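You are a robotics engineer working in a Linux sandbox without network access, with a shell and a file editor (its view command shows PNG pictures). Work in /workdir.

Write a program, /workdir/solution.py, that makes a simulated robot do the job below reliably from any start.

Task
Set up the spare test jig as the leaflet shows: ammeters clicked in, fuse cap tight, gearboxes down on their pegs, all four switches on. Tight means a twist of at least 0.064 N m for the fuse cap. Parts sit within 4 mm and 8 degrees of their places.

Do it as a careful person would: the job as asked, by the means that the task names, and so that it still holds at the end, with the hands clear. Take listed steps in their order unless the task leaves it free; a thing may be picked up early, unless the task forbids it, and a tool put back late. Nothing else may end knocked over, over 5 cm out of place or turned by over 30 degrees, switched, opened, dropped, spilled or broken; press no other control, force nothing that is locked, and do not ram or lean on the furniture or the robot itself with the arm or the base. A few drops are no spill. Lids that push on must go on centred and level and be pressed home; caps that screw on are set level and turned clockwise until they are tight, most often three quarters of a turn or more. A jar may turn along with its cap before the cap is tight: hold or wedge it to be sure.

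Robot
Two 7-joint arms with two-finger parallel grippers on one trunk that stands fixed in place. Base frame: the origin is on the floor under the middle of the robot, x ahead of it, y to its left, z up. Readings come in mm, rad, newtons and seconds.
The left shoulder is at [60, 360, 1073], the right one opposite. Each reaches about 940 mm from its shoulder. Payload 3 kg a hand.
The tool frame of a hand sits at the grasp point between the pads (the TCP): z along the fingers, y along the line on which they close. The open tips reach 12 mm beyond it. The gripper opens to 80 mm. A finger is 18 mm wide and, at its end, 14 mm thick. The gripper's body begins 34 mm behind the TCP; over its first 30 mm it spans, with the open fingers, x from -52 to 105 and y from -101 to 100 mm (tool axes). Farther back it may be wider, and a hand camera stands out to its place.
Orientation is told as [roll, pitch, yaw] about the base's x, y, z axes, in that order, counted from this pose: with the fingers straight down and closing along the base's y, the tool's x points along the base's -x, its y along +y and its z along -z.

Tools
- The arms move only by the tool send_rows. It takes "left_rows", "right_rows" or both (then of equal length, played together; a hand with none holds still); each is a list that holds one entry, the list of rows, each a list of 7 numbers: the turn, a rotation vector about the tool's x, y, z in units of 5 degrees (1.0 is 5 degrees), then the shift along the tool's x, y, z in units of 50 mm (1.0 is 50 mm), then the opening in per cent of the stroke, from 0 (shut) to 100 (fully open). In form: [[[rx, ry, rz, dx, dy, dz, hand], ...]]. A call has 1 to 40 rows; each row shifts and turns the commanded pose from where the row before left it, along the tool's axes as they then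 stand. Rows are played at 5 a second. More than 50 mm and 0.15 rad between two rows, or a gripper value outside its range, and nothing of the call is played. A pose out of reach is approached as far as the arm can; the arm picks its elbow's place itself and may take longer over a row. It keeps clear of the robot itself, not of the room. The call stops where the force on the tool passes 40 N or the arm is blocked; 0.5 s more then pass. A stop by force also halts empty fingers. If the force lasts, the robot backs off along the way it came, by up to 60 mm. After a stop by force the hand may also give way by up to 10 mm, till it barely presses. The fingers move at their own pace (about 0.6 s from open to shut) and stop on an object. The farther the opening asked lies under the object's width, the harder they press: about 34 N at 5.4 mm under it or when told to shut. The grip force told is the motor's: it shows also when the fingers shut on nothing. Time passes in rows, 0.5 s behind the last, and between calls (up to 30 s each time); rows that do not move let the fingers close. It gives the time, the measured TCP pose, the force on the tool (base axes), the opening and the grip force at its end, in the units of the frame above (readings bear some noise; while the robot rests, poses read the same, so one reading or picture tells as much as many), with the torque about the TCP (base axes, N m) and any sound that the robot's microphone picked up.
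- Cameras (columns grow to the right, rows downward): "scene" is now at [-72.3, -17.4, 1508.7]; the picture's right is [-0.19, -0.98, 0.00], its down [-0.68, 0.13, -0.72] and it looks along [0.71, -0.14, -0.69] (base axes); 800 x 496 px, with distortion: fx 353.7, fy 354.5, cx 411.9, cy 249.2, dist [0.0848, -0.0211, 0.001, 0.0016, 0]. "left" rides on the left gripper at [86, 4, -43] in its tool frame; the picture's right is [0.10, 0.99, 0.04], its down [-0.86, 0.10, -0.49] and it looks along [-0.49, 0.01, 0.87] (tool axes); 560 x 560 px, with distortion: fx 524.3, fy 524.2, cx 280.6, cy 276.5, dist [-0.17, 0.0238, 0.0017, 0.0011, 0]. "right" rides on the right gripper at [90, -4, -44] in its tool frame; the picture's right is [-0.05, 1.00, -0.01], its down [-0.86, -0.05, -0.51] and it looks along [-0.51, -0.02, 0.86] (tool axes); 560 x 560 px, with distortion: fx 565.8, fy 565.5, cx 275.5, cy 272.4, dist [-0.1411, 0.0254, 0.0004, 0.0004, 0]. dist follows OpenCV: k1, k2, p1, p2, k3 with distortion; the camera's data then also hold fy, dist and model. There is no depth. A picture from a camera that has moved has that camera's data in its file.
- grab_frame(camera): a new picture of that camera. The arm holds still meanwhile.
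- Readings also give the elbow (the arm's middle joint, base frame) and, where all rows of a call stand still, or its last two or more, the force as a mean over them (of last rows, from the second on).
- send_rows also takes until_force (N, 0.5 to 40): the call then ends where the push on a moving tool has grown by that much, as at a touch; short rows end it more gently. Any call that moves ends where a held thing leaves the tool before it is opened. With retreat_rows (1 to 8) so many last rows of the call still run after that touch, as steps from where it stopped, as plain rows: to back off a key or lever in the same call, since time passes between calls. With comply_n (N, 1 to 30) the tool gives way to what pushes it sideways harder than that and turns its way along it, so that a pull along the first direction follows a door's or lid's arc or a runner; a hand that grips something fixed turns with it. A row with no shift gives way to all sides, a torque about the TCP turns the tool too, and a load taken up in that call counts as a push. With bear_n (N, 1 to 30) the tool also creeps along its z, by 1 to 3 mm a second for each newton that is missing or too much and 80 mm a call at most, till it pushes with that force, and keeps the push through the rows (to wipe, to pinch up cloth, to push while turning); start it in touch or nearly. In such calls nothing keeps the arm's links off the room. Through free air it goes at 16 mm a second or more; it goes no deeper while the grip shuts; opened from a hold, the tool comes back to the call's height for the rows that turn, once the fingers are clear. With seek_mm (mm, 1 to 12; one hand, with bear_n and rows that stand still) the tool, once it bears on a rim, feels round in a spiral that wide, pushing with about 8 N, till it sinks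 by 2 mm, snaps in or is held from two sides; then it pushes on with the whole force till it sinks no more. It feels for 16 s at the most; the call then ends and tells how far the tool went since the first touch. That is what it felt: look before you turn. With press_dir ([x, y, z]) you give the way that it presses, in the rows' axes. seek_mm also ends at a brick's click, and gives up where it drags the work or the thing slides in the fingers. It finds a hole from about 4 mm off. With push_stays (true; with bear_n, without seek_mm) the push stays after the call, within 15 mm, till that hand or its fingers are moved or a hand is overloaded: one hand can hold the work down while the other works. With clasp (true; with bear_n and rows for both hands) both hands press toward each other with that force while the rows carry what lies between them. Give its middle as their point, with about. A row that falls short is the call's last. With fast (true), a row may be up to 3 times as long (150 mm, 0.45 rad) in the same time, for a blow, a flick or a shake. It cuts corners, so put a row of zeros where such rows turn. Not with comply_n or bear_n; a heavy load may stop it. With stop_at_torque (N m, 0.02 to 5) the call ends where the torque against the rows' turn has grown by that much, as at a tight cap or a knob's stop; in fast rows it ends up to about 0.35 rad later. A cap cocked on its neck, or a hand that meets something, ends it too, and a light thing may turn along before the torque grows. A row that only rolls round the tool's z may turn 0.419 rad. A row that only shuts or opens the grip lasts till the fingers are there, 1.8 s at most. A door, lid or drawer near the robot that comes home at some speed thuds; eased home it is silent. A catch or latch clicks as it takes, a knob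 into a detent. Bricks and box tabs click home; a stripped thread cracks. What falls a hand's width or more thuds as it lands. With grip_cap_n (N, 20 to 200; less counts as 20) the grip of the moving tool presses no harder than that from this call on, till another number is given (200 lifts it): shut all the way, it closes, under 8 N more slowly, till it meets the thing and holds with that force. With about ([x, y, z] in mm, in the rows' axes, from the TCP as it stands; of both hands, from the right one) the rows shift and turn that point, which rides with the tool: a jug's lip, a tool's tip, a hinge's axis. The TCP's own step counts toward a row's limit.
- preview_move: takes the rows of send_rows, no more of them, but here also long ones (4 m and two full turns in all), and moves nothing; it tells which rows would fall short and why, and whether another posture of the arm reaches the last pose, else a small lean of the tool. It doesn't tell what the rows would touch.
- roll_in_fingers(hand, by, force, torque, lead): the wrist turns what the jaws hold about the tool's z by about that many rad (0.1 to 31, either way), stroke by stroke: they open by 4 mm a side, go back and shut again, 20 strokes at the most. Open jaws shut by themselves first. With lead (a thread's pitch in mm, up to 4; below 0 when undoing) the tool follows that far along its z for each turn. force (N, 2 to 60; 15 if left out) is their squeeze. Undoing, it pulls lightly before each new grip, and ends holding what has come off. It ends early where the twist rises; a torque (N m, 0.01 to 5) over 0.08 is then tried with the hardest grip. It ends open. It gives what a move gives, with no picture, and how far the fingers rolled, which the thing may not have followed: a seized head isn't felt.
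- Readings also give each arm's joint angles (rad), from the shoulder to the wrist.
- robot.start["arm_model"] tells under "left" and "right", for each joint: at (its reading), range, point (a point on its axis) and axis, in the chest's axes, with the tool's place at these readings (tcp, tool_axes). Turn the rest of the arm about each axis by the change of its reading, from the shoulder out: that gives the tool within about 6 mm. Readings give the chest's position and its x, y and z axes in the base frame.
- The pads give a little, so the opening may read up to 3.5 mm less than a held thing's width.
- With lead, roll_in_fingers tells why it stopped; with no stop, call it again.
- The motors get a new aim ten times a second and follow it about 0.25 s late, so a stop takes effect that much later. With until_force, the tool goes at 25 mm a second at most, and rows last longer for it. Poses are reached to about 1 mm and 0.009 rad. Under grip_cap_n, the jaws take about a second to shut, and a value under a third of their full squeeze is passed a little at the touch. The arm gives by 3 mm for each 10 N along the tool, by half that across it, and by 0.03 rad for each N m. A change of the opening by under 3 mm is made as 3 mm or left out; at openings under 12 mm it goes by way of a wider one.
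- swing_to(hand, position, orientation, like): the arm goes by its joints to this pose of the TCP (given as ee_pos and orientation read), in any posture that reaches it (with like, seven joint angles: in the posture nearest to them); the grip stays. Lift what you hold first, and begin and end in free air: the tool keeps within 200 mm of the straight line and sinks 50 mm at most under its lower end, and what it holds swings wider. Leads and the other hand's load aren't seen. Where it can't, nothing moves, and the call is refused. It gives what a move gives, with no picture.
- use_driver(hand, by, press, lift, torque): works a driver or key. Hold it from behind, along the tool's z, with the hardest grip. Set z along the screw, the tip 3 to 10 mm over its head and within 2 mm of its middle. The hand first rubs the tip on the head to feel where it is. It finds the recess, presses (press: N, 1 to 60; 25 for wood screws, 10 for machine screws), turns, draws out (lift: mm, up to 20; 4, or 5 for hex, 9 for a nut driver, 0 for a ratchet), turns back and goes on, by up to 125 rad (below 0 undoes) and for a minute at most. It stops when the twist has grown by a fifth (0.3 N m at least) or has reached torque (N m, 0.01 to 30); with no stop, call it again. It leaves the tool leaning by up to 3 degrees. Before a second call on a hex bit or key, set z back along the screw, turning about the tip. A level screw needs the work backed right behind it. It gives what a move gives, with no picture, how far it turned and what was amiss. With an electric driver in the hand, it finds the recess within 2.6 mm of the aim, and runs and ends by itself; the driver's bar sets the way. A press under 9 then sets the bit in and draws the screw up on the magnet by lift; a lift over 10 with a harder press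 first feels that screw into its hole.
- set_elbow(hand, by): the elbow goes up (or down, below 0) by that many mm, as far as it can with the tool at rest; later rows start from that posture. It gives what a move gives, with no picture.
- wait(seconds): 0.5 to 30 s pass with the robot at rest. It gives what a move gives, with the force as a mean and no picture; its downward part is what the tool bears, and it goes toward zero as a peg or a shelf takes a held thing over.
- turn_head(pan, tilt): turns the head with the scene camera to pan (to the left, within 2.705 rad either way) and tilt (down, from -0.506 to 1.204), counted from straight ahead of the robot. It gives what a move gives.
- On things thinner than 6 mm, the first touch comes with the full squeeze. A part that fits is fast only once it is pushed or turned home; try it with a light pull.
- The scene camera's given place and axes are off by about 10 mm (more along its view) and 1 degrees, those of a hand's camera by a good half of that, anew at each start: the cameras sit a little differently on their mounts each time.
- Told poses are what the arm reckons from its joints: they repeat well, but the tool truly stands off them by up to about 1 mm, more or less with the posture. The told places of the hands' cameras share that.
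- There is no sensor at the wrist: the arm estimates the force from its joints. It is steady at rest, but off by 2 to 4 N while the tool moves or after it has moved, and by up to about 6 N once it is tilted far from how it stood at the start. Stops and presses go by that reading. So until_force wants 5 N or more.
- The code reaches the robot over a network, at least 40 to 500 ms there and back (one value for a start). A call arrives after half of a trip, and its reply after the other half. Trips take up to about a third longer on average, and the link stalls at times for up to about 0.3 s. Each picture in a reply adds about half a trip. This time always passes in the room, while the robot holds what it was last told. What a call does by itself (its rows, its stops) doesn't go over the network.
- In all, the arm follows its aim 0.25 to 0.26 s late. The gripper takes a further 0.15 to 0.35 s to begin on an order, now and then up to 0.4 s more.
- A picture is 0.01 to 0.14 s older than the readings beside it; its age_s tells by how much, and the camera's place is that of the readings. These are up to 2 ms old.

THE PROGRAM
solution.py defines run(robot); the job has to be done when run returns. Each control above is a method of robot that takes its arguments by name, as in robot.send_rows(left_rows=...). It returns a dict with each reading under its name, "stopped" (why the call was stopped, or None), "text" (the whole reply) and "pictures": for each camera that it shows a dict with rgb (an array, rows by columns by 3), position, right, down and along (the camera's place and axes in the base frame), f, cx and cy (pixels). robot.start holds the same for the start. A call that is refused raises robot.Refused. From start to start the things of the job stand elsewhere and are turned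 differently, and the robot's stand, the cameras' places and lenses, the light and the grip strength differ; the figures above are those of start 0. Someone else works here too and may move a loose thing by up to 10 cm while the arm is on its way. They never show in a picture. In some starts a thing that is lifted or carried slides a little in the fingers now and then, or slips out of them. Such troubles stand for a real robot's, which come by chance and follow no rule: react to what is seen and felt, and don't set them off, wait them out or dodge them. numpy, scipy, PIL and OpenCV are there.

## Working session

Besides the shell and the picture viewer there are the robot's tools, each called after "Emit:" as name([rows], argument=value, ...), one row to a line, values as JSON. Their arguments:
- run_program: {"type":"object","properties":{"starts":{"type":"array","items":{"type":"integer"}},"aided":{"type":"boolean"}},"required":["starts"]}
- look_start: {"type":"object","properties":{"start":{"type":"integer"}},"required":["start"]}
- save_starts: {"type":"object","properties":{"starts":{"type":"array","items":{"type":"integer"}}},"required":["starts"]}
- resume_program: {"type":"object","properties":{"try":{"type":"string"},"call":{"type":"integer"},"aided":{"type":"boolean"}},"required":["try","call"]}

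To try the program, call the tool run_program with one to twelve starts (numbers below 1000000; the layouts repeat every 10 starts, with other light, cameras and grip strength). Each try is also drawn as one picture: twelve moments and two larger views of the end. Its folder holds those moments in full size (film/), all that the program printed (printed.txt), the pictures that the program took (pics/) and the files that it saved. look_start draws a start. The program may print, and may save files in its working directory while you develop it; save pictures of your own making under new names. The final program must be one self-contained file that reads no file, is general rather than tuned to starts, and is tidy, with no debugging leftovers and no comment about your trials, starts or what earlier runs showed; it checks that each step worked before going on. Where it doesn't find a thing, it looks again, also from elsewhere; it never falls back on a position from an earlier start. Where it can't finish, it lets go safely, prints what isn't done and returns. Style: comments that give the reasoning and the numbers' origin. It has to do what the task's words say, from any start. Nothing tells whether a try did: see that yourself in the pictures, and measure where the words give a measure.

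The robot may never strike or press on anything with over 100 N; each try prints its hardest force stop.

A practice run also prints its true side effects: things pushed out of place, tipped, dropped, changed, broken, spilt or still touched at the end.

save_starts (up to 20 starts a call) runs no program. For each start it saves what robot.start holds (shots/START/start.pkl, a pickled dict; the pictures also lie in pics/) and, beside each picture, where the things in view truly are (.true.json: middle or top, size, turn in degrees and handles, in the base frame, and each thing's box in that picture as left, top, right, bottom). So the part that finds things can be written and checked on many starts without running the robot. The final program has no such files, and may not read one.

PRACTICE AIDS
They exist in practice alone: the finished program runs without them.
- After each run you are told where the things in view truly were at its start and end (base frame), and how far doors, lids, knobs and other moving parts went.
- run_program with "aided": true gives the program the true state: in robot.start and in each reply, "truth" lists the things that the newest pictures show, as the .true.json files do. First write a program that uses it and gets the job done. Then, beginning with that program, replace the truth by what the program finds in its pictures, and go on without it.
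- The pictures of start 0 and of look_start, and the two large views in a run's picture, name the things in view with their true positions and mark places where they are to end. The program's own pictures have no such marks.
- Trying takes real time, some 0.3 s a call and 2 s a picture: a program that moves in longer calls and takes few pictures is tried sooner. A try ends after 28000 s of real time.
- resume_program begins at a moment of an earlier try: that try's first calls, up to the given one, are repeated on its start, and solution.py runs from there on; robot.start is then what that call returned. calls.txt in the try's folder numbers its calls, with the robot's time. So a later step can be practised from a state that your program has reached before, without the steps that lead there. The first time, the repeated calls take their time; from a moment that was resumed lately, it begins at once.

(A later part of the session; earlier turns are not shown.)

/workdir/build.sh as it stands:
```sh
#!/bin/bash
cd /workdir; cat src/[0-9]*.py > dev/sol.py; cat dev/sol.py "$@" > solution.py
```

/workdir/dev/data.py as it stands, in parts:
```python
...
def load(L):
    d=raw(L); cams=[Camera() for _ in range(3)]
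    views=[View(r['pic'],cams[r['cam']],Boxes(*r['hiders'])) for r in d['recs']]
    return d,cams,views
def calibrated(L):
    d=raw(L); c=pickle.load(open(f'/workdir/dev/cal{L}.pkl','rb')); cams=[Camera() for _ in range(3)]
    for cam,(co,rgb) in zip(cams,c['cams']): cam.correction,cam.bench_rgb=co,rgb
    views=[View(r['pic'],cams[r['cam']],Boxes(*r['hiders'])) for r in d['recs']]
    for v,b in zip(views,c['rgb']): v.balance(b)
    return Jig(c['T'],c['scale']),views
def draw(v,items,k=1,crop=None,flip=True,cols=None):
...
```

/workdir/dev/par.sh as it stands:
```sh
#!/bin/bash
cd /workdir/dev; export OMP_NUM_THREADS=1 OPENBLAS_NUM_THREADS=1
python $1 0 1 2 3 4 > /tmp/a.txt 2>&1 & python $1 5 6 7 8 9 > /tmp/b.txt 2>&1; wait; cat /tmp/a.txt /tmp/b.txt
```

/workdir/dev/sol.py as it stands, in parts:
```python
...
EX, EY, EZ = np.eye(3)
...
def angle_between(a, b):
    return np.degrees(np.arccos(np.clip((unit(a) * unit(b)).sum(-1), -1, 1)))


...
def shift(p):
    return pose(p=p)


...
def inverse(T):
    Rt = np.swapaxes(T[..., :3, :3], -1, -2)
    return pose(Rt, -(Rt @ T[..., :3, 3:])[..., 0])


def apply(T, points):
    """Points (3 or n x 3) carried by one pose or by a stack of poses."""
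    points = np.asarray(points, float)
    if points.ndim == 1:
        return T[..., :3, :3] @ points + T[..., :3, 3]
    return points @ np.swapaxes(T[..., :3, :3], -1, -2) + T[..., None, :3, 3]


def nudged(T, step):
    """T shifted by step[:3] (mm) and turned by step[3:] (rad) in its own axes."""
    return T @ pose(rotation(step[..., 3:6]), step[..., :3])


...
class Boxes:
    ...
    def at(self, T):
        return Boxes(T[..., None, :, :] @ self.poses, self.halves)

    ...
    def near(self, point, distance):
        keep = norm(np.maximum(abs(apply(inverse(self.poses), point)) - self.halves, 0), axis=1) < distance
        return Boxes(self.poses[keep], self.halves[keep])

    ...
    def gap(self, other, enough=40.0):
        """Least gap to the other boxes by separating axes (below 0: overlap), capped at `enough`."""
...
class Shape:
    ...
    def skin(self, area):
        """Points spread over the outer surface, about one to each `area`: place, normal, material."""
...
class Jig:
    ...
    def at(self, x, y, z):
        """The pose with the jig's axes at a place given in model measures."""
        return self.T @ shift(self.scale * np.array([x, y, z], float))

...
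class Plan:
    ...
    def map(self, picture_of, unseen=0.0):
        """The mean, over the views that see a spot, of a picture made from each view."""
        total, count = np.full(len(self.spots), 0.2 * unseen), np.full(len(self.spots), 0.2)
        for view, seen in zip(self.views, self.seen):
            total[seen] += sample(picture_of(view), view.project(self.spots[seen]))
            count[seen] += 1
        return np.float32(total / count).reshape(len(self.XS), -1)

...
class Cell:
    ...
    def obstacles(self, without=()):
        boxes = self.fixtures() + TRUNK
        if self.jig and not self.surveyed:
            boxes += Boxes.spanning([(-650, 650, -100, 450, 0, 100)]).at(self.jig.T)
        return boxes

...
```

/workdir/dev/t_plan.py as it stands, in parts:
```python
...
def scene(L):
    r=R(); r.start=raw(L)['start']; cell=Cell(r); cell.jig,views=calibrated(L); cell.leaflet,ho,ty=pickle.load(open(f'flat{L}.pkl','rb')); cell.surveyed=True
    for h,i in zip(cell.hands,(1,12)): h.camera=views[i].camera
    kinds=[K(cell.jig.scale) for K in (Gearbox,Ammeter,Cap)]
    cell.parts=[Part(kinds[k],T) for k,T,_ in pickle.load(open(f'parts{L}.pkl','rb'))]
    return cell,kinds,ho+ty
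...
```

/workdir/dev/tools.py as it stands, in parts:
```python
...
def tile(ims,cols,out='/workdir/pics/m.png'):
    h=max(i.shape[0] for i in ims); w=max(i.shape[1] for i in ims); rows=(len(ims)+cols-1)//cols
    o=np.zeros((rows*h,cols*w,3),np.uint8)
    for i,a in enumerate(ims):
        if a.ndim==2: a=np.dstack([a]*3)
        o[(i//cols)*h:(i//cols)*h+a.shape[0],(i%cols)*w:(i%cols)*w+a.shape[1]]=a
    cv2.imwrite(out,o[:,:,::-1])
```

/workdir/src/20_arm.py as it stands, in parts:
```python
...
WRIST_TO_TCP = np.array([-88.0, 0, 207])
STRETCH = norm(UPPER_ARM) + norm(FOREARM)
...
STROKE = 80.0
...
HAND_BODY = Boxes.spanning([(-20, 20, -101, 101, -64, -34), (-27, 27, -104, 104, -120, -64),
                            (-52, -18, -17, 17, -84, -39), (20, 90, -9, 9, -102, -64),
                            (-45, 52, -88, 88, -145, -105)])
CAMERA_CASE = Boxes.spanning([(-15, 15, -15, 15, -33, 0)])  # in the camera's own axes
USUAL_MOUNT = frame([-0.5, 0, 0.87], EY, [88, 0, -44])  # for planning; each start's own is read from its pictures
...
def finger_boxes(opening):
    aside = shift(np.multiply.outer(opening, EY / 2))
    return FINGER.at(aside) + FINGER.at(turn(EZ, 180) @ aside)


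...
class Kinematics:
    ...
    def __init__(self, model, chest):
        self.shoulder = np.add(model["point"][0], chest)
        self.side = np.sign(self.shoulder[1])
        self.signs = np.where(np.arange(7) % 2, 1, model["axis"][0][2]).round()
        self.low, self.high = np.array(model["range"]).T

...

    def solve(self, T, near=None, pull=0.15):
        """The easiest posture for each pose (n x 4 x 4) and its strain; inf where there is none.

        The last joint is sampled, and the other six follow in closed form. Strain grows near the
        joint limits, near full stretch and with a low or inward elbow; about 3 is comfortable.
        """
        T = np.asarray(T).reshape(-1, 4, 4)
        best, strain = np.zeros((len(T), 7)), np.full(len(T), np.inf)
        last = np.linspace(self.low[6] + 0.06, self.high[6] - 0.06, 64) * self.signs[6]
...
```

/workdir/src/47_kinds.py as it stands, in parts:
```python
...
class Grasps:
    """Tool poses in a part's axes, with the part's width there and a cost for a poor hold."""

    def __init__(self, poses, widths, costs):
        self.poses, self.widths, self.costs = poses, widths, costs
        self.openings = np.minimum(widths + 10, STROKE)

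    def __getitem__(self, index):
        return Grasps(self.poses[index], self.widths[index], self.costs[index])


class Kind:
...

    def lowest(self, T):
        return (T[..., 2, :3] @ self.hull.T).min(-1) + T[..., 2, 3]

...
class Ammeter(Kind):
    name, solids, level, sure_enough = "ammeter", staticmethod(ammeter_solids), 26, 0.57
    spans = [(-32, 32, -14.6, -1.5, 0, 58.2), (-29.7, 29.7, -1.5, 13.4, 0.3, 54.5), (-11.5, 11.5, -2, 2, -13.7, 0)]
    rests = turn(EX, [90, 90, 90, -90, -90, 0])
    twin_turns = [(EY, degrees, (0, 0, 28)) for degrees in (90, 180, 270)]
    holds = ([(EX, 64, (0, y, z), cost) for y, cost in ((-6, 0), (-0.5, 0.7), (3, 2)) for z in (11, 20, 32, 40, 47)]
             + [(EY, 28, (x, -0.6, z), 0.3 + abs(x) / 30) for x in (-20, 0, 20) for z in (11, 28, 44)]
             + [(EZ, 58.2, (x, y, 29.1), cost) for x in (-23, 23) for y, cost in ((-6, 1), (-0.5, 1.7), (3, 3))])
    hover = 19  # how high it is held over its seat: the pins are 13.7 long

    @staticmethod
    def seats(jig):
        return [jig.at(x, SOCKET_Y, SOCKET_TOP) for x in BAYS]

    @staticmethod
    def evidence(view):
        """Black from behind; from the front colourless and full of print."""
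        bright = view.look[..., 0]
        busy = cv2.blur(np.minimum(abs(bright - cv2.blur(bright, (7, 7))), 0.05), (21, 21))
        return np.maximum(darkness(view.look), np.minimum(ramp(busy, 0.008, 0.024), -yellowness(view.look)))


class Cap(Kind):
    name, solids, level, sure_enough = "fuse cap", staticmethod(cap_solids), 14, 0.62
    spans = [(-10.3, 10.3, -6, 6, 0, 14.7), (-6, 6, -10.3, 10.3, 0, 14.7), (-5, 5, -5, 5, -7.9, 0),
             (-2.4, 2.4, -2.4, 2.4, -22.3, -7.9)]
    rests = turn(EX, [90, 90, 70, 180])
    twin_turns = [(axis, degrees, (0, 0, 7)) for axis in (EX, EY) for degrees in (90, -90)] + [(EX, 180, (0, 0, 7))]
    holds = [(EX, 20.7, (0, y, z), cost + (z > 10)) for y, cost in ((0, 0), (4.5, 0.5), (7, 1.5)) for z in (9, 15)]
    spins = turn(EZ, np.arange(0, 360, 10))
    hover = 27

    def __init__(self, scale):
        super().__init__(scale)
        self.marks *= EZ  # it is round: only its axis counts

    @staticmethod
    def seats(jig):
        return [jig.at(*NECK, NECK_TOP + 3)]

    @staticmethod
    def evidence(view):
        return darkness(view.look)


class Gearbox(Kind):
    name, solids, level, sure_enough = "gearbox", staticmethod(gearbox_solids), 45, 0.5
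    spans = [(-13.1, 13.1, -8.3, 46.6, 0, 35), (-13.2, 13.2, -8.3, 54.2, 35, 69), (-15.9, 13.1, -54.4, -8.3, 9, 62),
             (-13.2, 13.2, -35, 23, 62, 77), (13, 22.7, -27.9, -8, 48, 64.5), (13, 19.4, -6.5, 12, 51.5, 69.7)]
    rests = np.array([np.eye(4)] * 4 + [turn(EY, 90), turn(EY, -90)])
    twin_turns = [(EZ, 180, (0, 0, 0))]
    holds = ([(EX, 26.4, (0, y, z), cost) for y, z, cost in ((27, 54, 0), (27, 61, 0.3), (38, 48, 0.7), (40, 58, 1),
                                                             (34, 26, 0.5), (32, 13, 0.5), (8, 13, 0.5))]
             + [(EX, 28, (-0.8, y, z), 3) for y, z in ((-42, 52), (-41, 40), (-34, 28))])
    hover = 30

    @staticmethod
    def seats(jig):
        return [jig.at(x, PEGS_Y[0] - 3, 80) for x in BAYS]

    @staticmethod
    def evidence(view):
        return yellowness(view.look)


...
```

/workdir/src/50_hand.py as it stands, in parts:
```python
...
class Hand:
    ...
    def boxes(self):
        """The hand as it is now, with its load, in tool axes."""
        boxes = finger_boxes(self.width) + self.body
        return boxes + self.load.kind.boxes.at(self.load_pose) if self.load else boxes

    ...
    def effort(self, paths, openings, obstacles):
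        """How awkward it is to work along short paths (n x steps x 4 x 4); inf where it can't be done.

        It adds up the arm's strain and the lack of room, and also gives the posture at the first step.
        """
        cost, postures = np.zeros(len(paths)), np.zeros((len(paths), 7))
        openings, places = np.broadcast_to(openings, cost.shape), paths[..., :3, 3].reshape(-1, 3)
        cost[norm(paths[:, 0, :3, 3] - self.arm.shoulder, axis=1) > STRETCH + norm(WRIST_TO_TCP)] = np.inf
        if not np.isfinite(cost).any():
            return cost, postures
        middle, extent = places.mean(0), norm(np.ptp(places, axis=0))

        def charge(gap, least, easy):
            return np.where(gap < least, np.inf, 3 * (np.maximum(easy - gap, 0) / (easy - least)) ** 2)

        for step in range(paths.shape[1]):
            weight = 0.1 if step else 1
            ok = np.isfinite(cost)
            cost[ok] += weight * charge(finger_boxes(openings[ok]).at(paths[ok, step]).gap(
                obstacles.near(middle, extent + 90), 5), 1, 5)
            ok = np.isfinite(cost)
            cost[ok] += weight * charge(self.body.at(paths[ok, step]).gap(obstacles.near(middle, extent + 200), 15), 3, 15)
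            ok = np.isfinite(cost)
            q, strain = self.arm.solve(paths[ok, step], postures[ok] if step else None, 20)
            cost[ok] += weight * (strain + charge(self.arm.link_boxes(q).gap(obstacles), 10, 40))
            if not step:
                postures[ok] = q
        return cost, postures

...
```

```bash
cd /workdir && python - <<'E'
s=open('src/47_kinds.py').read()
s=s.replace('''    def __init__(self, poses, widths, costs):
        self.poses, self.widths, self.costs = poses, widths, costs
        self.openings = np.minimum(widths + 10, STROKE)

    def __getitem__(self, index):
        return Grasps(self.poses[index], self.widths[index], self.costs[index])
''','''    def __init__(self, poses, widths, costs, openings=None):
        self.poses, self.widths, self.costs = poses, widths, costs
        self.openings = np.minimum(widths + 10, STROKE) if openings is None else openings

    def __len__(self):
        return len(self.poses)

    def __getitem__(self, index):
        return Grasps(self.poses[index], self.widths[index], self.costs[index], self.openings[index])

    def spun(self, spins):
        grasps = self[np.tile(np.arange(len(self)), len(spins))]
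        grasps.poses = np.repeat(spins, len(self), 0) @ grasps.poses
        return grasps
''')
s=s.replace('''    def lowest(self, T):''','''    def makeshifts(self, T, promising):
        """Grasps for a part at T that lies in a tight or far place: askew, with the tips only, barely open.

        promising(tool poses) weeds out the hopeless ones early.
        """
        count = 40000
        neat = self.grasps.spun(self.spins)
        neat = neat[self.rng.choice(np.nonzero((T @ neat.poses)[:, 2, 2] < -0.3)[0], count)]
        steps = self.rng.uniform([-4, 0, -13, -1, -0.1, -1], [4, 0, 2, 1, 0.1, 1], (count, 6))
        steps[:, [3, 5]] *= np.radians(self.skews)
        poses = nudged(neat.poses, steps)
        costs = neat.costs + 2 + 4 * ((np.degrees(steps[:, [3, 5]]) / self.skews) ** 2).sum(1)
        order = np.argsort(costs + self.rng.uniform(0, 6, count))
        order = order[promising(T @ poses[order])][:4000]
        poses, costs = poses[order], costs[order]
        points, normals, _ = self.shape.skin(self.size ** 2 / 120)
        x, y, z = np.moveaxis(np.float32(apply(inverse(poses), points)), -1, 0)
        facing = poses[:, :3, 1] @ normals.T
        # The shanks stand back from the pads, so they leave the part more room.
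        passed = np.where((abs(x) < 10.5) & (z < 12.5), np.interp(z, (-16, -15, -9, -8), (6, 2, 2, 0)), 200)
        high, low = (y - passed).max(1), (y + passed).min(1)
        on_pad = (abs(x) < 8) & (z > -8) & (z < 10)
        covered = np.minimum((on_pad & (facing > 0.65)).sum(1), (on_pad & (facing < -0.65)).sum(1)) * self.size ** 2 / 120
        poses = poses @ shift(np.outer(high + low, EY / 2))
        clearance = np.minimum(self.rng.uniform(4, 10, len(poses)), STROKE - (high - low))
        grasps = Grasps(poses, neat.widths[order], costs + 300 / (covered + 1) + 8 / np.maximum(clearance, 1),
                        high - low + clearance)
        return grasps[(covered > 35) & (clearance > 3.5) & (HAND_BODY.at(poses).gap(self.boxes) > 3)]

    def lowest(self, T):''')
s=s.replace("    hover = 19 ","    skews = (22, 20)\n    hover = 19 ").replace("    hover = 27","    skews = (25, 40)\n    hover = 27").replace("    hover = 30","    skews = (38, 40)\n    hover = 30")
s=s.replace("for z in (9, 15)]","for z in (2, 9, 15)]").replace("cost + (z > 10))","cost + (z != 9))")
open('src/47_kinds.py','w').write(s)
s=open('src/20_arm.py').read()
s=s.replace('''    def solve(self''','''    def slack(self, T):
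        """How far (mm) the arm stays from its full stretch at these poses, at best."""
        x, y, z = np.moveaxis(apply(inverse(T), self.shoulder), -1, 0)
        return STRETCH - np.hypot(np.hypot(x, y) + WRIST_TO_TCP[0], z + WRIST_TO_TCP[2])

    def solve(self''')
open('src/20_arm.py','w').write(s)
s=open('src/50_hand.py').read()
s=s.replace("cost[norm(paths[:, 0, :3, 3] - self.arm.shoulder, axis=1) > STRETCH + norm(WRIST_TO_TCP)] = np.inf","cost[(self.arm.slack(paths) < 2).any(1)] = np.inf")
open('src/50_hand.py','w').write(s)
E
./build.sh; cd dev; cat > t_plan2.py <<'E'
from t_plan import *
for L in map(int,sys.argv[1:]):
    cell,kinds,flat=scene(L); print(L)
    for p in cell.parts:
        ob=cell.obstacles()+flat
        for o in cell.parts:
            if o is not p and not (p.kind is kinds[2] and o.kind is kinds[1]): ob+=o.kind.boxes.at(o.T)
        def rate(g):
            tools=p.T@g.poses; paths=np.stack([tools,tools@shift(-45*EZ),shift(40*EZ)@tools],1)
            c=np.min([h.effort(paths,g.openings,ob)[0] for h in cell.hands],0)+g.costs
            if not len(c): return np.inf,'empty'
            k=c.argmin(); return c[k],'n%d/%d c%.1f (%.1f) lean%d w%d o%d'%(np.isfinite(c).sum(),len(c),c[k],g.costs[k],angle_between(tools[k,:3,2],-EZ),g.widths[k],g.openings[k])+' skew%d'%np.degrees(np.arccos(abs(g.poses[k,:3,1]).max()))
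        c,s=rate(p.kind.grasps.spun(p.kind.spins))
        if c>10:
            t=time.time(); near=ob.near(p.middle,200)
            def promising(tools):
                ok=np.max([h.arm.slack(tools) for h in cell.hands],0)>3
                ok[ok]=(HAND_BODY+CAMERA_CASE.at(USUAL_MOUNT)+finger_boxes(p.kind.grasps.widths.min()+3)).at(tools[ok]).gap(near,2)>1
                return ok
            c2,s2=rate(p.kind.makeshifts(p.T,promising))
            print('  ',p.kind.name,apply(inverse(cell.jig.T),p.middle)[:2].round(),round(c,1),s2,round(time.time()-t,1))
E
./par.sh t_plan2.py
```

```text
0
Traceback (most recent call last):
  File "/workdir/dev/t_plan2.py", line 13, in <module>
    c,s=rate(p.kind.grasps.spun(p.kind.spins))
        ~~~~^^^^^^^^^^^^^^^^^^^^^^^^^^^^^^^^^^
  File "/workdir/dev/t_plan2.py", line 12, in rate
    k=c.argmin(); return c[k],'n%d/%d c%.1f (%.1f) lean%d w%d o%d'%(np.isfinite(c).sum(),len(c),c[k],g.costs[k],angle_between(tools[k,:3,2],-EZ),g.widths[k],g.openings[k])+' skew%d'%np.degrees(np.arccos(abs(g.poses[k,:3,1]).max()))
                                                                                                                                                                            ~~~~~~~~~^~~~~~~~~~~~~~~~~~~~~~~~~~~~~~~~~~~~~~~~~~~~~~~~~~
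ValueError: cannot convert float NaN to integer
5
   ammeter [403. 321.] 14.7 n332/876 c14.9 (7.5) lean16 w53 o76 skew5 0.6
Traceback (most recent call last):
  File "/workdir/dev/t_plan2.py", line 13, in <module>
    c,s=rate(p.kind.grasps.spun(p.kind.spins))
        ~~~~^^^^^^^^^^^^^^^^^^^^^^^^^^^^^^^^^^
  File "/workdir/dev/t_plan2.py", line 12, in rate
    k=c.argmin(); return c[k],'n%d/%d c%.1f (%.1f) lean%d w%d o%d'%(np.isfinite(c).sum(),len(c),c[k],g.costs[k],angle_between(tools[k,:3,2],-EZ),g.widths[k],g.openings[k])+' skew%d'%np.degrees(np.arccos(abs(g.poses[k,:3,1]).max()))
                                                                                                                                                                            ~~~~~~~~~^~~~~~~~~~~~~~~~~~~~~~~~~~~~~~~~~~~~~~~~~~~~~~~~~~
ValueError: cannot convert float NaN to integer
```

```bash
cd /workdir/dev; sed -i 's/np.arccos(abs(g.poses\[k,:3,1\]).max())/np.arccos(min(1,abs(g.poses[k,:3,1]).max()))/' t_plan2.py; ./par.sh t_plan2.py
```

```text
0
   gearbox [-228.  106.] inf empty 2.1
   fuse cap [305. 128.] inf n4/10 c14.9 (8.7) lean18 w20 o30 skew21 1.6
1
   gearbox [-434.  261.] inf n3048/3702 c12.9 (5.5) lean35 w26 o45 skew23 1.5
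   gearbox [-165.  280.] inf n5/27 c22.4 (8.5) lean25 w26 o49 skew31 0.2
   gearbox [-228.   50.] inf n2500/3392 c8.3 (6.3) lean17 w26 o48 skew23 3.0
   ammeter [421. 321.] 23.0 n155/277 c11.9 (6.5) lean16 w58 o64 skew3 0.2
   fuse cap [267.  61.] inf n27/50 c13.9 (10.1) lean32 w20 o33 skew25 1.9
2
   gearbox [-265.  286.] inf n758/1518 c15.0 (9.0) lean30 w27 o50 skew41 0.5
   gearbox [-467.  263.] inf n522/809 c16.0 (8.0) lean31 w29 o49 skew18 0.2
   fuse cap [245. -35.] inf empty 1.9
3
   gearbox [-190.  265.] 10.9 n1077/2564 c10.2 (4.8) lean21 w28 o37 skew9 1.0
   ammeter [172. 283.] inf n0/5 cinf (7.4) lean18 w62 o73 skew9 0.6
   ammeter [ 92. 300.] inf n0/10 cinf (8.2) lean38 w68 o75 skew14 0.5
4
   gearbox [-228.   64.] inf n1124/2099 c10.4 (7.9) lean18 w28 o44 skew26 2.2
5
   ammeter [403. 321.] 14.7 n332/876 c14.9 (7.5) lean16 w53 o76 skew5 0.7
6
   gearbox [-238.   42.] inf n3311/3872 c6.1 (4.3) lean13 w24 o40 skew14 3.7
   ammeter [472. 272.] inf n63/92 c15.2 (6.0) lean37 w54 o63 skew6 0.1
   fuse cap [397. 264.] inf empty 0.2
7
   gearbox [-150.  268.] inf n845/3391 c13.3 (5.5) lean19 w26 o40 skew16 1.1
   ammeter [246. 124.] inf n173/1211 c9.5 (6.9) lean11 w58 o80 skew11 2.5
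   fuse cap [340. 377.] 15.2 n87/133 c17.5 (6.1) lean49 w20 o30 skew2 0.2
8
   gearbox [-240.  246.] inf n303/607 c14.5 (8.7) lean22 w30 o39 skew10 0.6
   gearbox [-444.  189.] inf n699/1055 c15.3 (8.8) lean25 w28 o62 skew44 0.6
   ammeter [305. 294.] 10.5 n1194/1909 c11.2 (5.3) lean14 w69 o80 skew9 1.1
   fuse cap [502.  79.] inf n1878/2607 c7.7 (5.9) lean7 w22 o31 skew19 1.7
9
   gearbox [-241.  170.] inf empty 1.9
   ammeter [401. 395.] inf n103/699 c11.9 (6.1) lean18 w61 o68 skew2 0.3
   ammeter [307. 385.] inf n90/504 c12.8 (6.1) lean16 w61 o69 skew4 0.3
```

```bash
cd /workdir/dev && cat > /tmp/r.py <<'E'
import sys; sys.path.insert(0,'/workdir/dev')
from t_plan import *
ims=[]
for L,xy in ((0,(-228,106)),(9,(-241,170)),(2,(245,-35)),(6,(397,264)),(3,(172,283)),(3,(92,300))):
    jig,views=calibrated(L); out=pickle.load(open(f'parts{L}.pkl','rb'))
    k,T,vs=min(out,key=lambda o:norm(apply(inverse(jig.T),apply(o[1],[0,0,(39,22,-4)[o[0]]]))[:2]-xy))
    D=inverse(jig.T)@T; m=apply(T,[0,0,(39,22,-4)[k]])
    print(L,k,'x',D[:3,0],'y',D[:3,1],'z',D[:3,2],D[:3,3],'s',round(jig.scale,3),'sh',[apply(inverse(jig.T),[60,y,1073])[:2].round() for y in (360,-360)],[norm(m[:2]-[60,y]).round() for y in (360,-360)])
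    ims+=[draw(views[i],[],2,(m,200)) for i in vs[:2]]
tile(ims,4)
E
python /tmp/r.py
```

```text
0 0 x [-0.69 -0.01  0.72] y [ 0.19 -0.97  0.17] z [0.7  0.25 0.67] [-252.87   96.49   10.77] s 0.988 sh [array([-367., -659.]), array([ 335., -497.])] [np.float64(779.0), np.float64(823.0)]
9 0 x [-0.77 -0.04  0.64] y [ 0.05 -1.   -0.  ] z [0.64 0.03 0.77] [-264.48  169.07    9.09] s 1.055 sh [array([-220., -608.]), array([ 482., -446.])] [np.float64(779.0), np.float64(949.0)]
2 2 x [-0.08  0.99  0.14] y [ 0.01 -0.14  0.99] z [1.   0.08 0.  ] [249.   -34.61  11.35] s 1.052 sh [array([-142., -563.]), array([ 575., -492.])] [np.float64(655.0), np.float64(564.0)]
6 2 x [-0.03 -0.98  0.22] y [0.02 0.21 0.98] z [-1.    0.04  0.01] [393.23 264.63   9.29] s 0.934 sh [array([-259., -560.]), array([ 460., -597.])] [np.float64(1053.0), np.float64(864.0)]
3 1 x [-0.06 -1.    0.02] y [-0.02 -0.02 -1.  ] z [ 1.   -0.06 -0.02] [148.8  283.98  16.79] s 1.065 sh [array([-231., -536.]), array([ 488., -485.])] [np.float64(911.0), np.float64(831.0)]
3 1 x [-1.   -0.01  0.01] y [ 0.02 -0.63  0.77] z [0.   0.78 0.63] [ 92.02 281.44  11.33] s 1.065 sh [array([-231., -536.]), array([ 488., -485.])] [np.float64(894.0), np.float64(878.0)]
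```

View /workdir/pics/m.png

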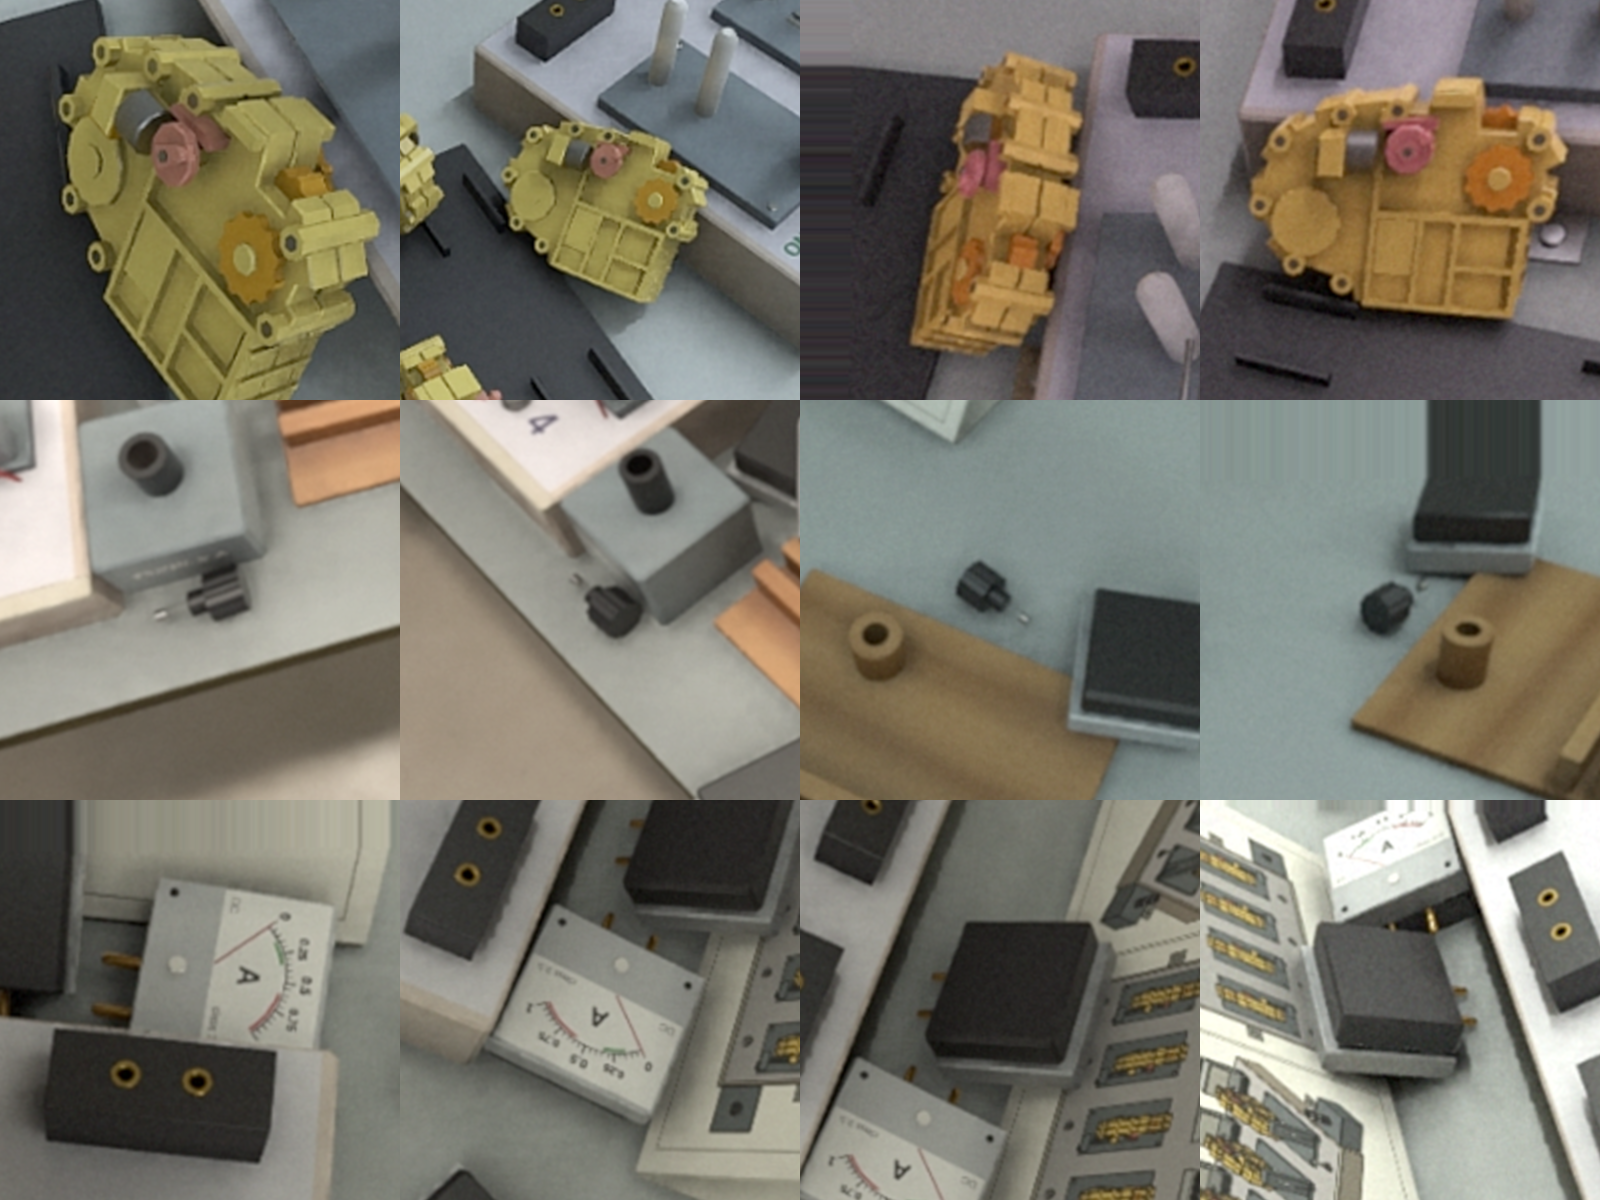

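```bash
cd /workdir && python - <<'E'
s=open('src/47_kinds.py').read()
s=s.replace('''for y, cost in ((-6, 1), (-0.5, 1.7), (3, 3))])''','''for y, cost in ((-6, 1), (-0.5, 1.7), (3, 3))]
             + [(EX, 59.4, (0, 11.5, z), 1.5) for z in (11, 28, 44)] + [(EX, 64, (0, -14, z), 1) for z in (11, 28, 44)]
             + [(EZ, 58.2, (0, -15, 29.1), 2), (EZ, 54.2, (0, 15, 27.4), 2.5)])''')
s=s.replace('''    holds = [(EX, 20.7, (0, y, z), cost + (z != 9)) for y, cost in ((0, 0), (4.5, 0.5), (7, 1.5)) for z in (2, 9, 15)]''','''    holds = ([(EX, 20.7, (0, y, z), cost + (z != 9)) for y, cost in ((0, 0), (4.5, 0.5), (7, 1.5)) for z in (2, 9, 15)]
             + [(EZ, 37, (0, y, -3.8), 2) for y in (0, 4)])''')
s=s.replace('''for y, z in ((-42, 52), (-41, 40), (-34, 28))])''','''for y, z in ((-42, 52), (-41, 40), (-34, 28))]
             + [(EZ, width, (x, y, z), 4) for width, y, z in ((70.5, 36, 35.2), (66, -30, 41)) for x in (-5, 5)])''')
s=s.replace("(covered > 35)","(covered > self.size)").replace("costs + 300 / (covered + 1)","costs + 8 * self.size / (covered + 1)")
s=s.replace("(covered > self.size)","(covered > 0.025 * self.size ** 2)")
open('src/47_kinds.py','w').write(s)
E
./build.sh; sed -i 's/+finger_boxes(p.kind.grasps.widths.min()+3))/+finger_boxes(5))/' dev/t_plan2.py; dev/par.sh t_plan2.py
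```

```text
0
   gearbox [-228.  106.] inf n22/92 c16.3 (13.3) lean24 w69 o69 skew20 2.2
1
   gearbox [-434.  261.] inf n2523/3070 c13.4 (6.4) lean35 w26 o51 skew28 1.3
   gearbox [-165.  280.] inf n5/22 c23.5 (9.6) lean25 w26 o49 skew31 0.2
   gearbox [-228.   50.] inf n1466/2909 c9.9 (7.9) lean17 w26 o44 skew23 3.0
   ammeter [421. 321.] 23.0 n126/486 c12.4 (6.4) lean14 w58 o69 skew6 0.2
   fuse cap [267.  61.] inf n97/288 c9.4 (7.0) lean15 w37 o45 skew6 2.2
2
   gearbox [-265.  286.] inf n595/1188 c15.6 (9.6) lean30 w27 o50 skew41 0.6
   gearbox [-467.  263.] inf n488/737 c16.6 (8.6) lean31 w29 o49 skew18 0.3
   fuse cap [245. -35.] inf n29/297 c11.3 (8.3) lean29 w38 o32 skew5 1.9
3
   gearbox [-190.  265.] 10.9 n840/2751 c10.7 (5.3) lean21 w28 o38 skew9 1.2
   ammeter [172. 283.] inf n0/18 cinf (4.7) lean25 w68 o78 skew3 0.5
   ammeter [ 92. 300.] inf n0/7 cinf (12.3) lean41 w63 o76 skew16 0.5
4
   gearbox [-228.   64.] inf n719/1780 c10.6 (8.3) lean29 w28 o51 skew34 2.5
5
   ammeter [403. 321.] 14.7 n325/2030 c15.0 (7.9) lean23 w55 o65 skew10 0.9
6
   gearbox [-238.   42.] inf n2862/3442 c6.5 (4.7) lean9 w24 o41 skew16 3.7
   ammeter [472. 272.] inf n64/99 c16.1 (7.5) lean34 w54 o67 skew11 0.2
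   fuse cap [397. 264.] inf n6/38 c18.2 (8.7) lean32 w34 o32 skew10 0.4
7
   gearbox [-150.  268.] inf n629/3227 c13.8 (6.5) lean19 w26 o38 skew16 0.9
   ammeter [246. 124.] inf n156/1331 c9.9 (6.8) lean12 w58 o77 skew11 2.4
   fuse cap [340. 377.] 15.2 n187/433 c15.2 (6.8) lean38 w20 o27 skew9 0.2
8
   gearbox [-240.  246.] inf n238/705 c15.6 (9.1) lean18 w30 o41 skew4 0.6
   gearbox [-444.  189.] inf n624/928 c15.9 (9.7) lean35 w28 o58 skew44 0.5
   fuse cap [502.  79.] inf n2037/3782 c7.0 (5.2) lean7 w22 o32 skew5 2.3
9
   gearbox [-241.  170.] inf n71/113 c15.1 (9.6) lean42 w69 o72 skew13 1.4
   ammeter [401. 395.] inf n78/797 c12.9 (5.6) lean24 w61 o80 skew4 0.3
   ammeter [307. 385.] inf n73/568 c12.4 (6.6) lean23 w61 o67 skew6 0.2
```

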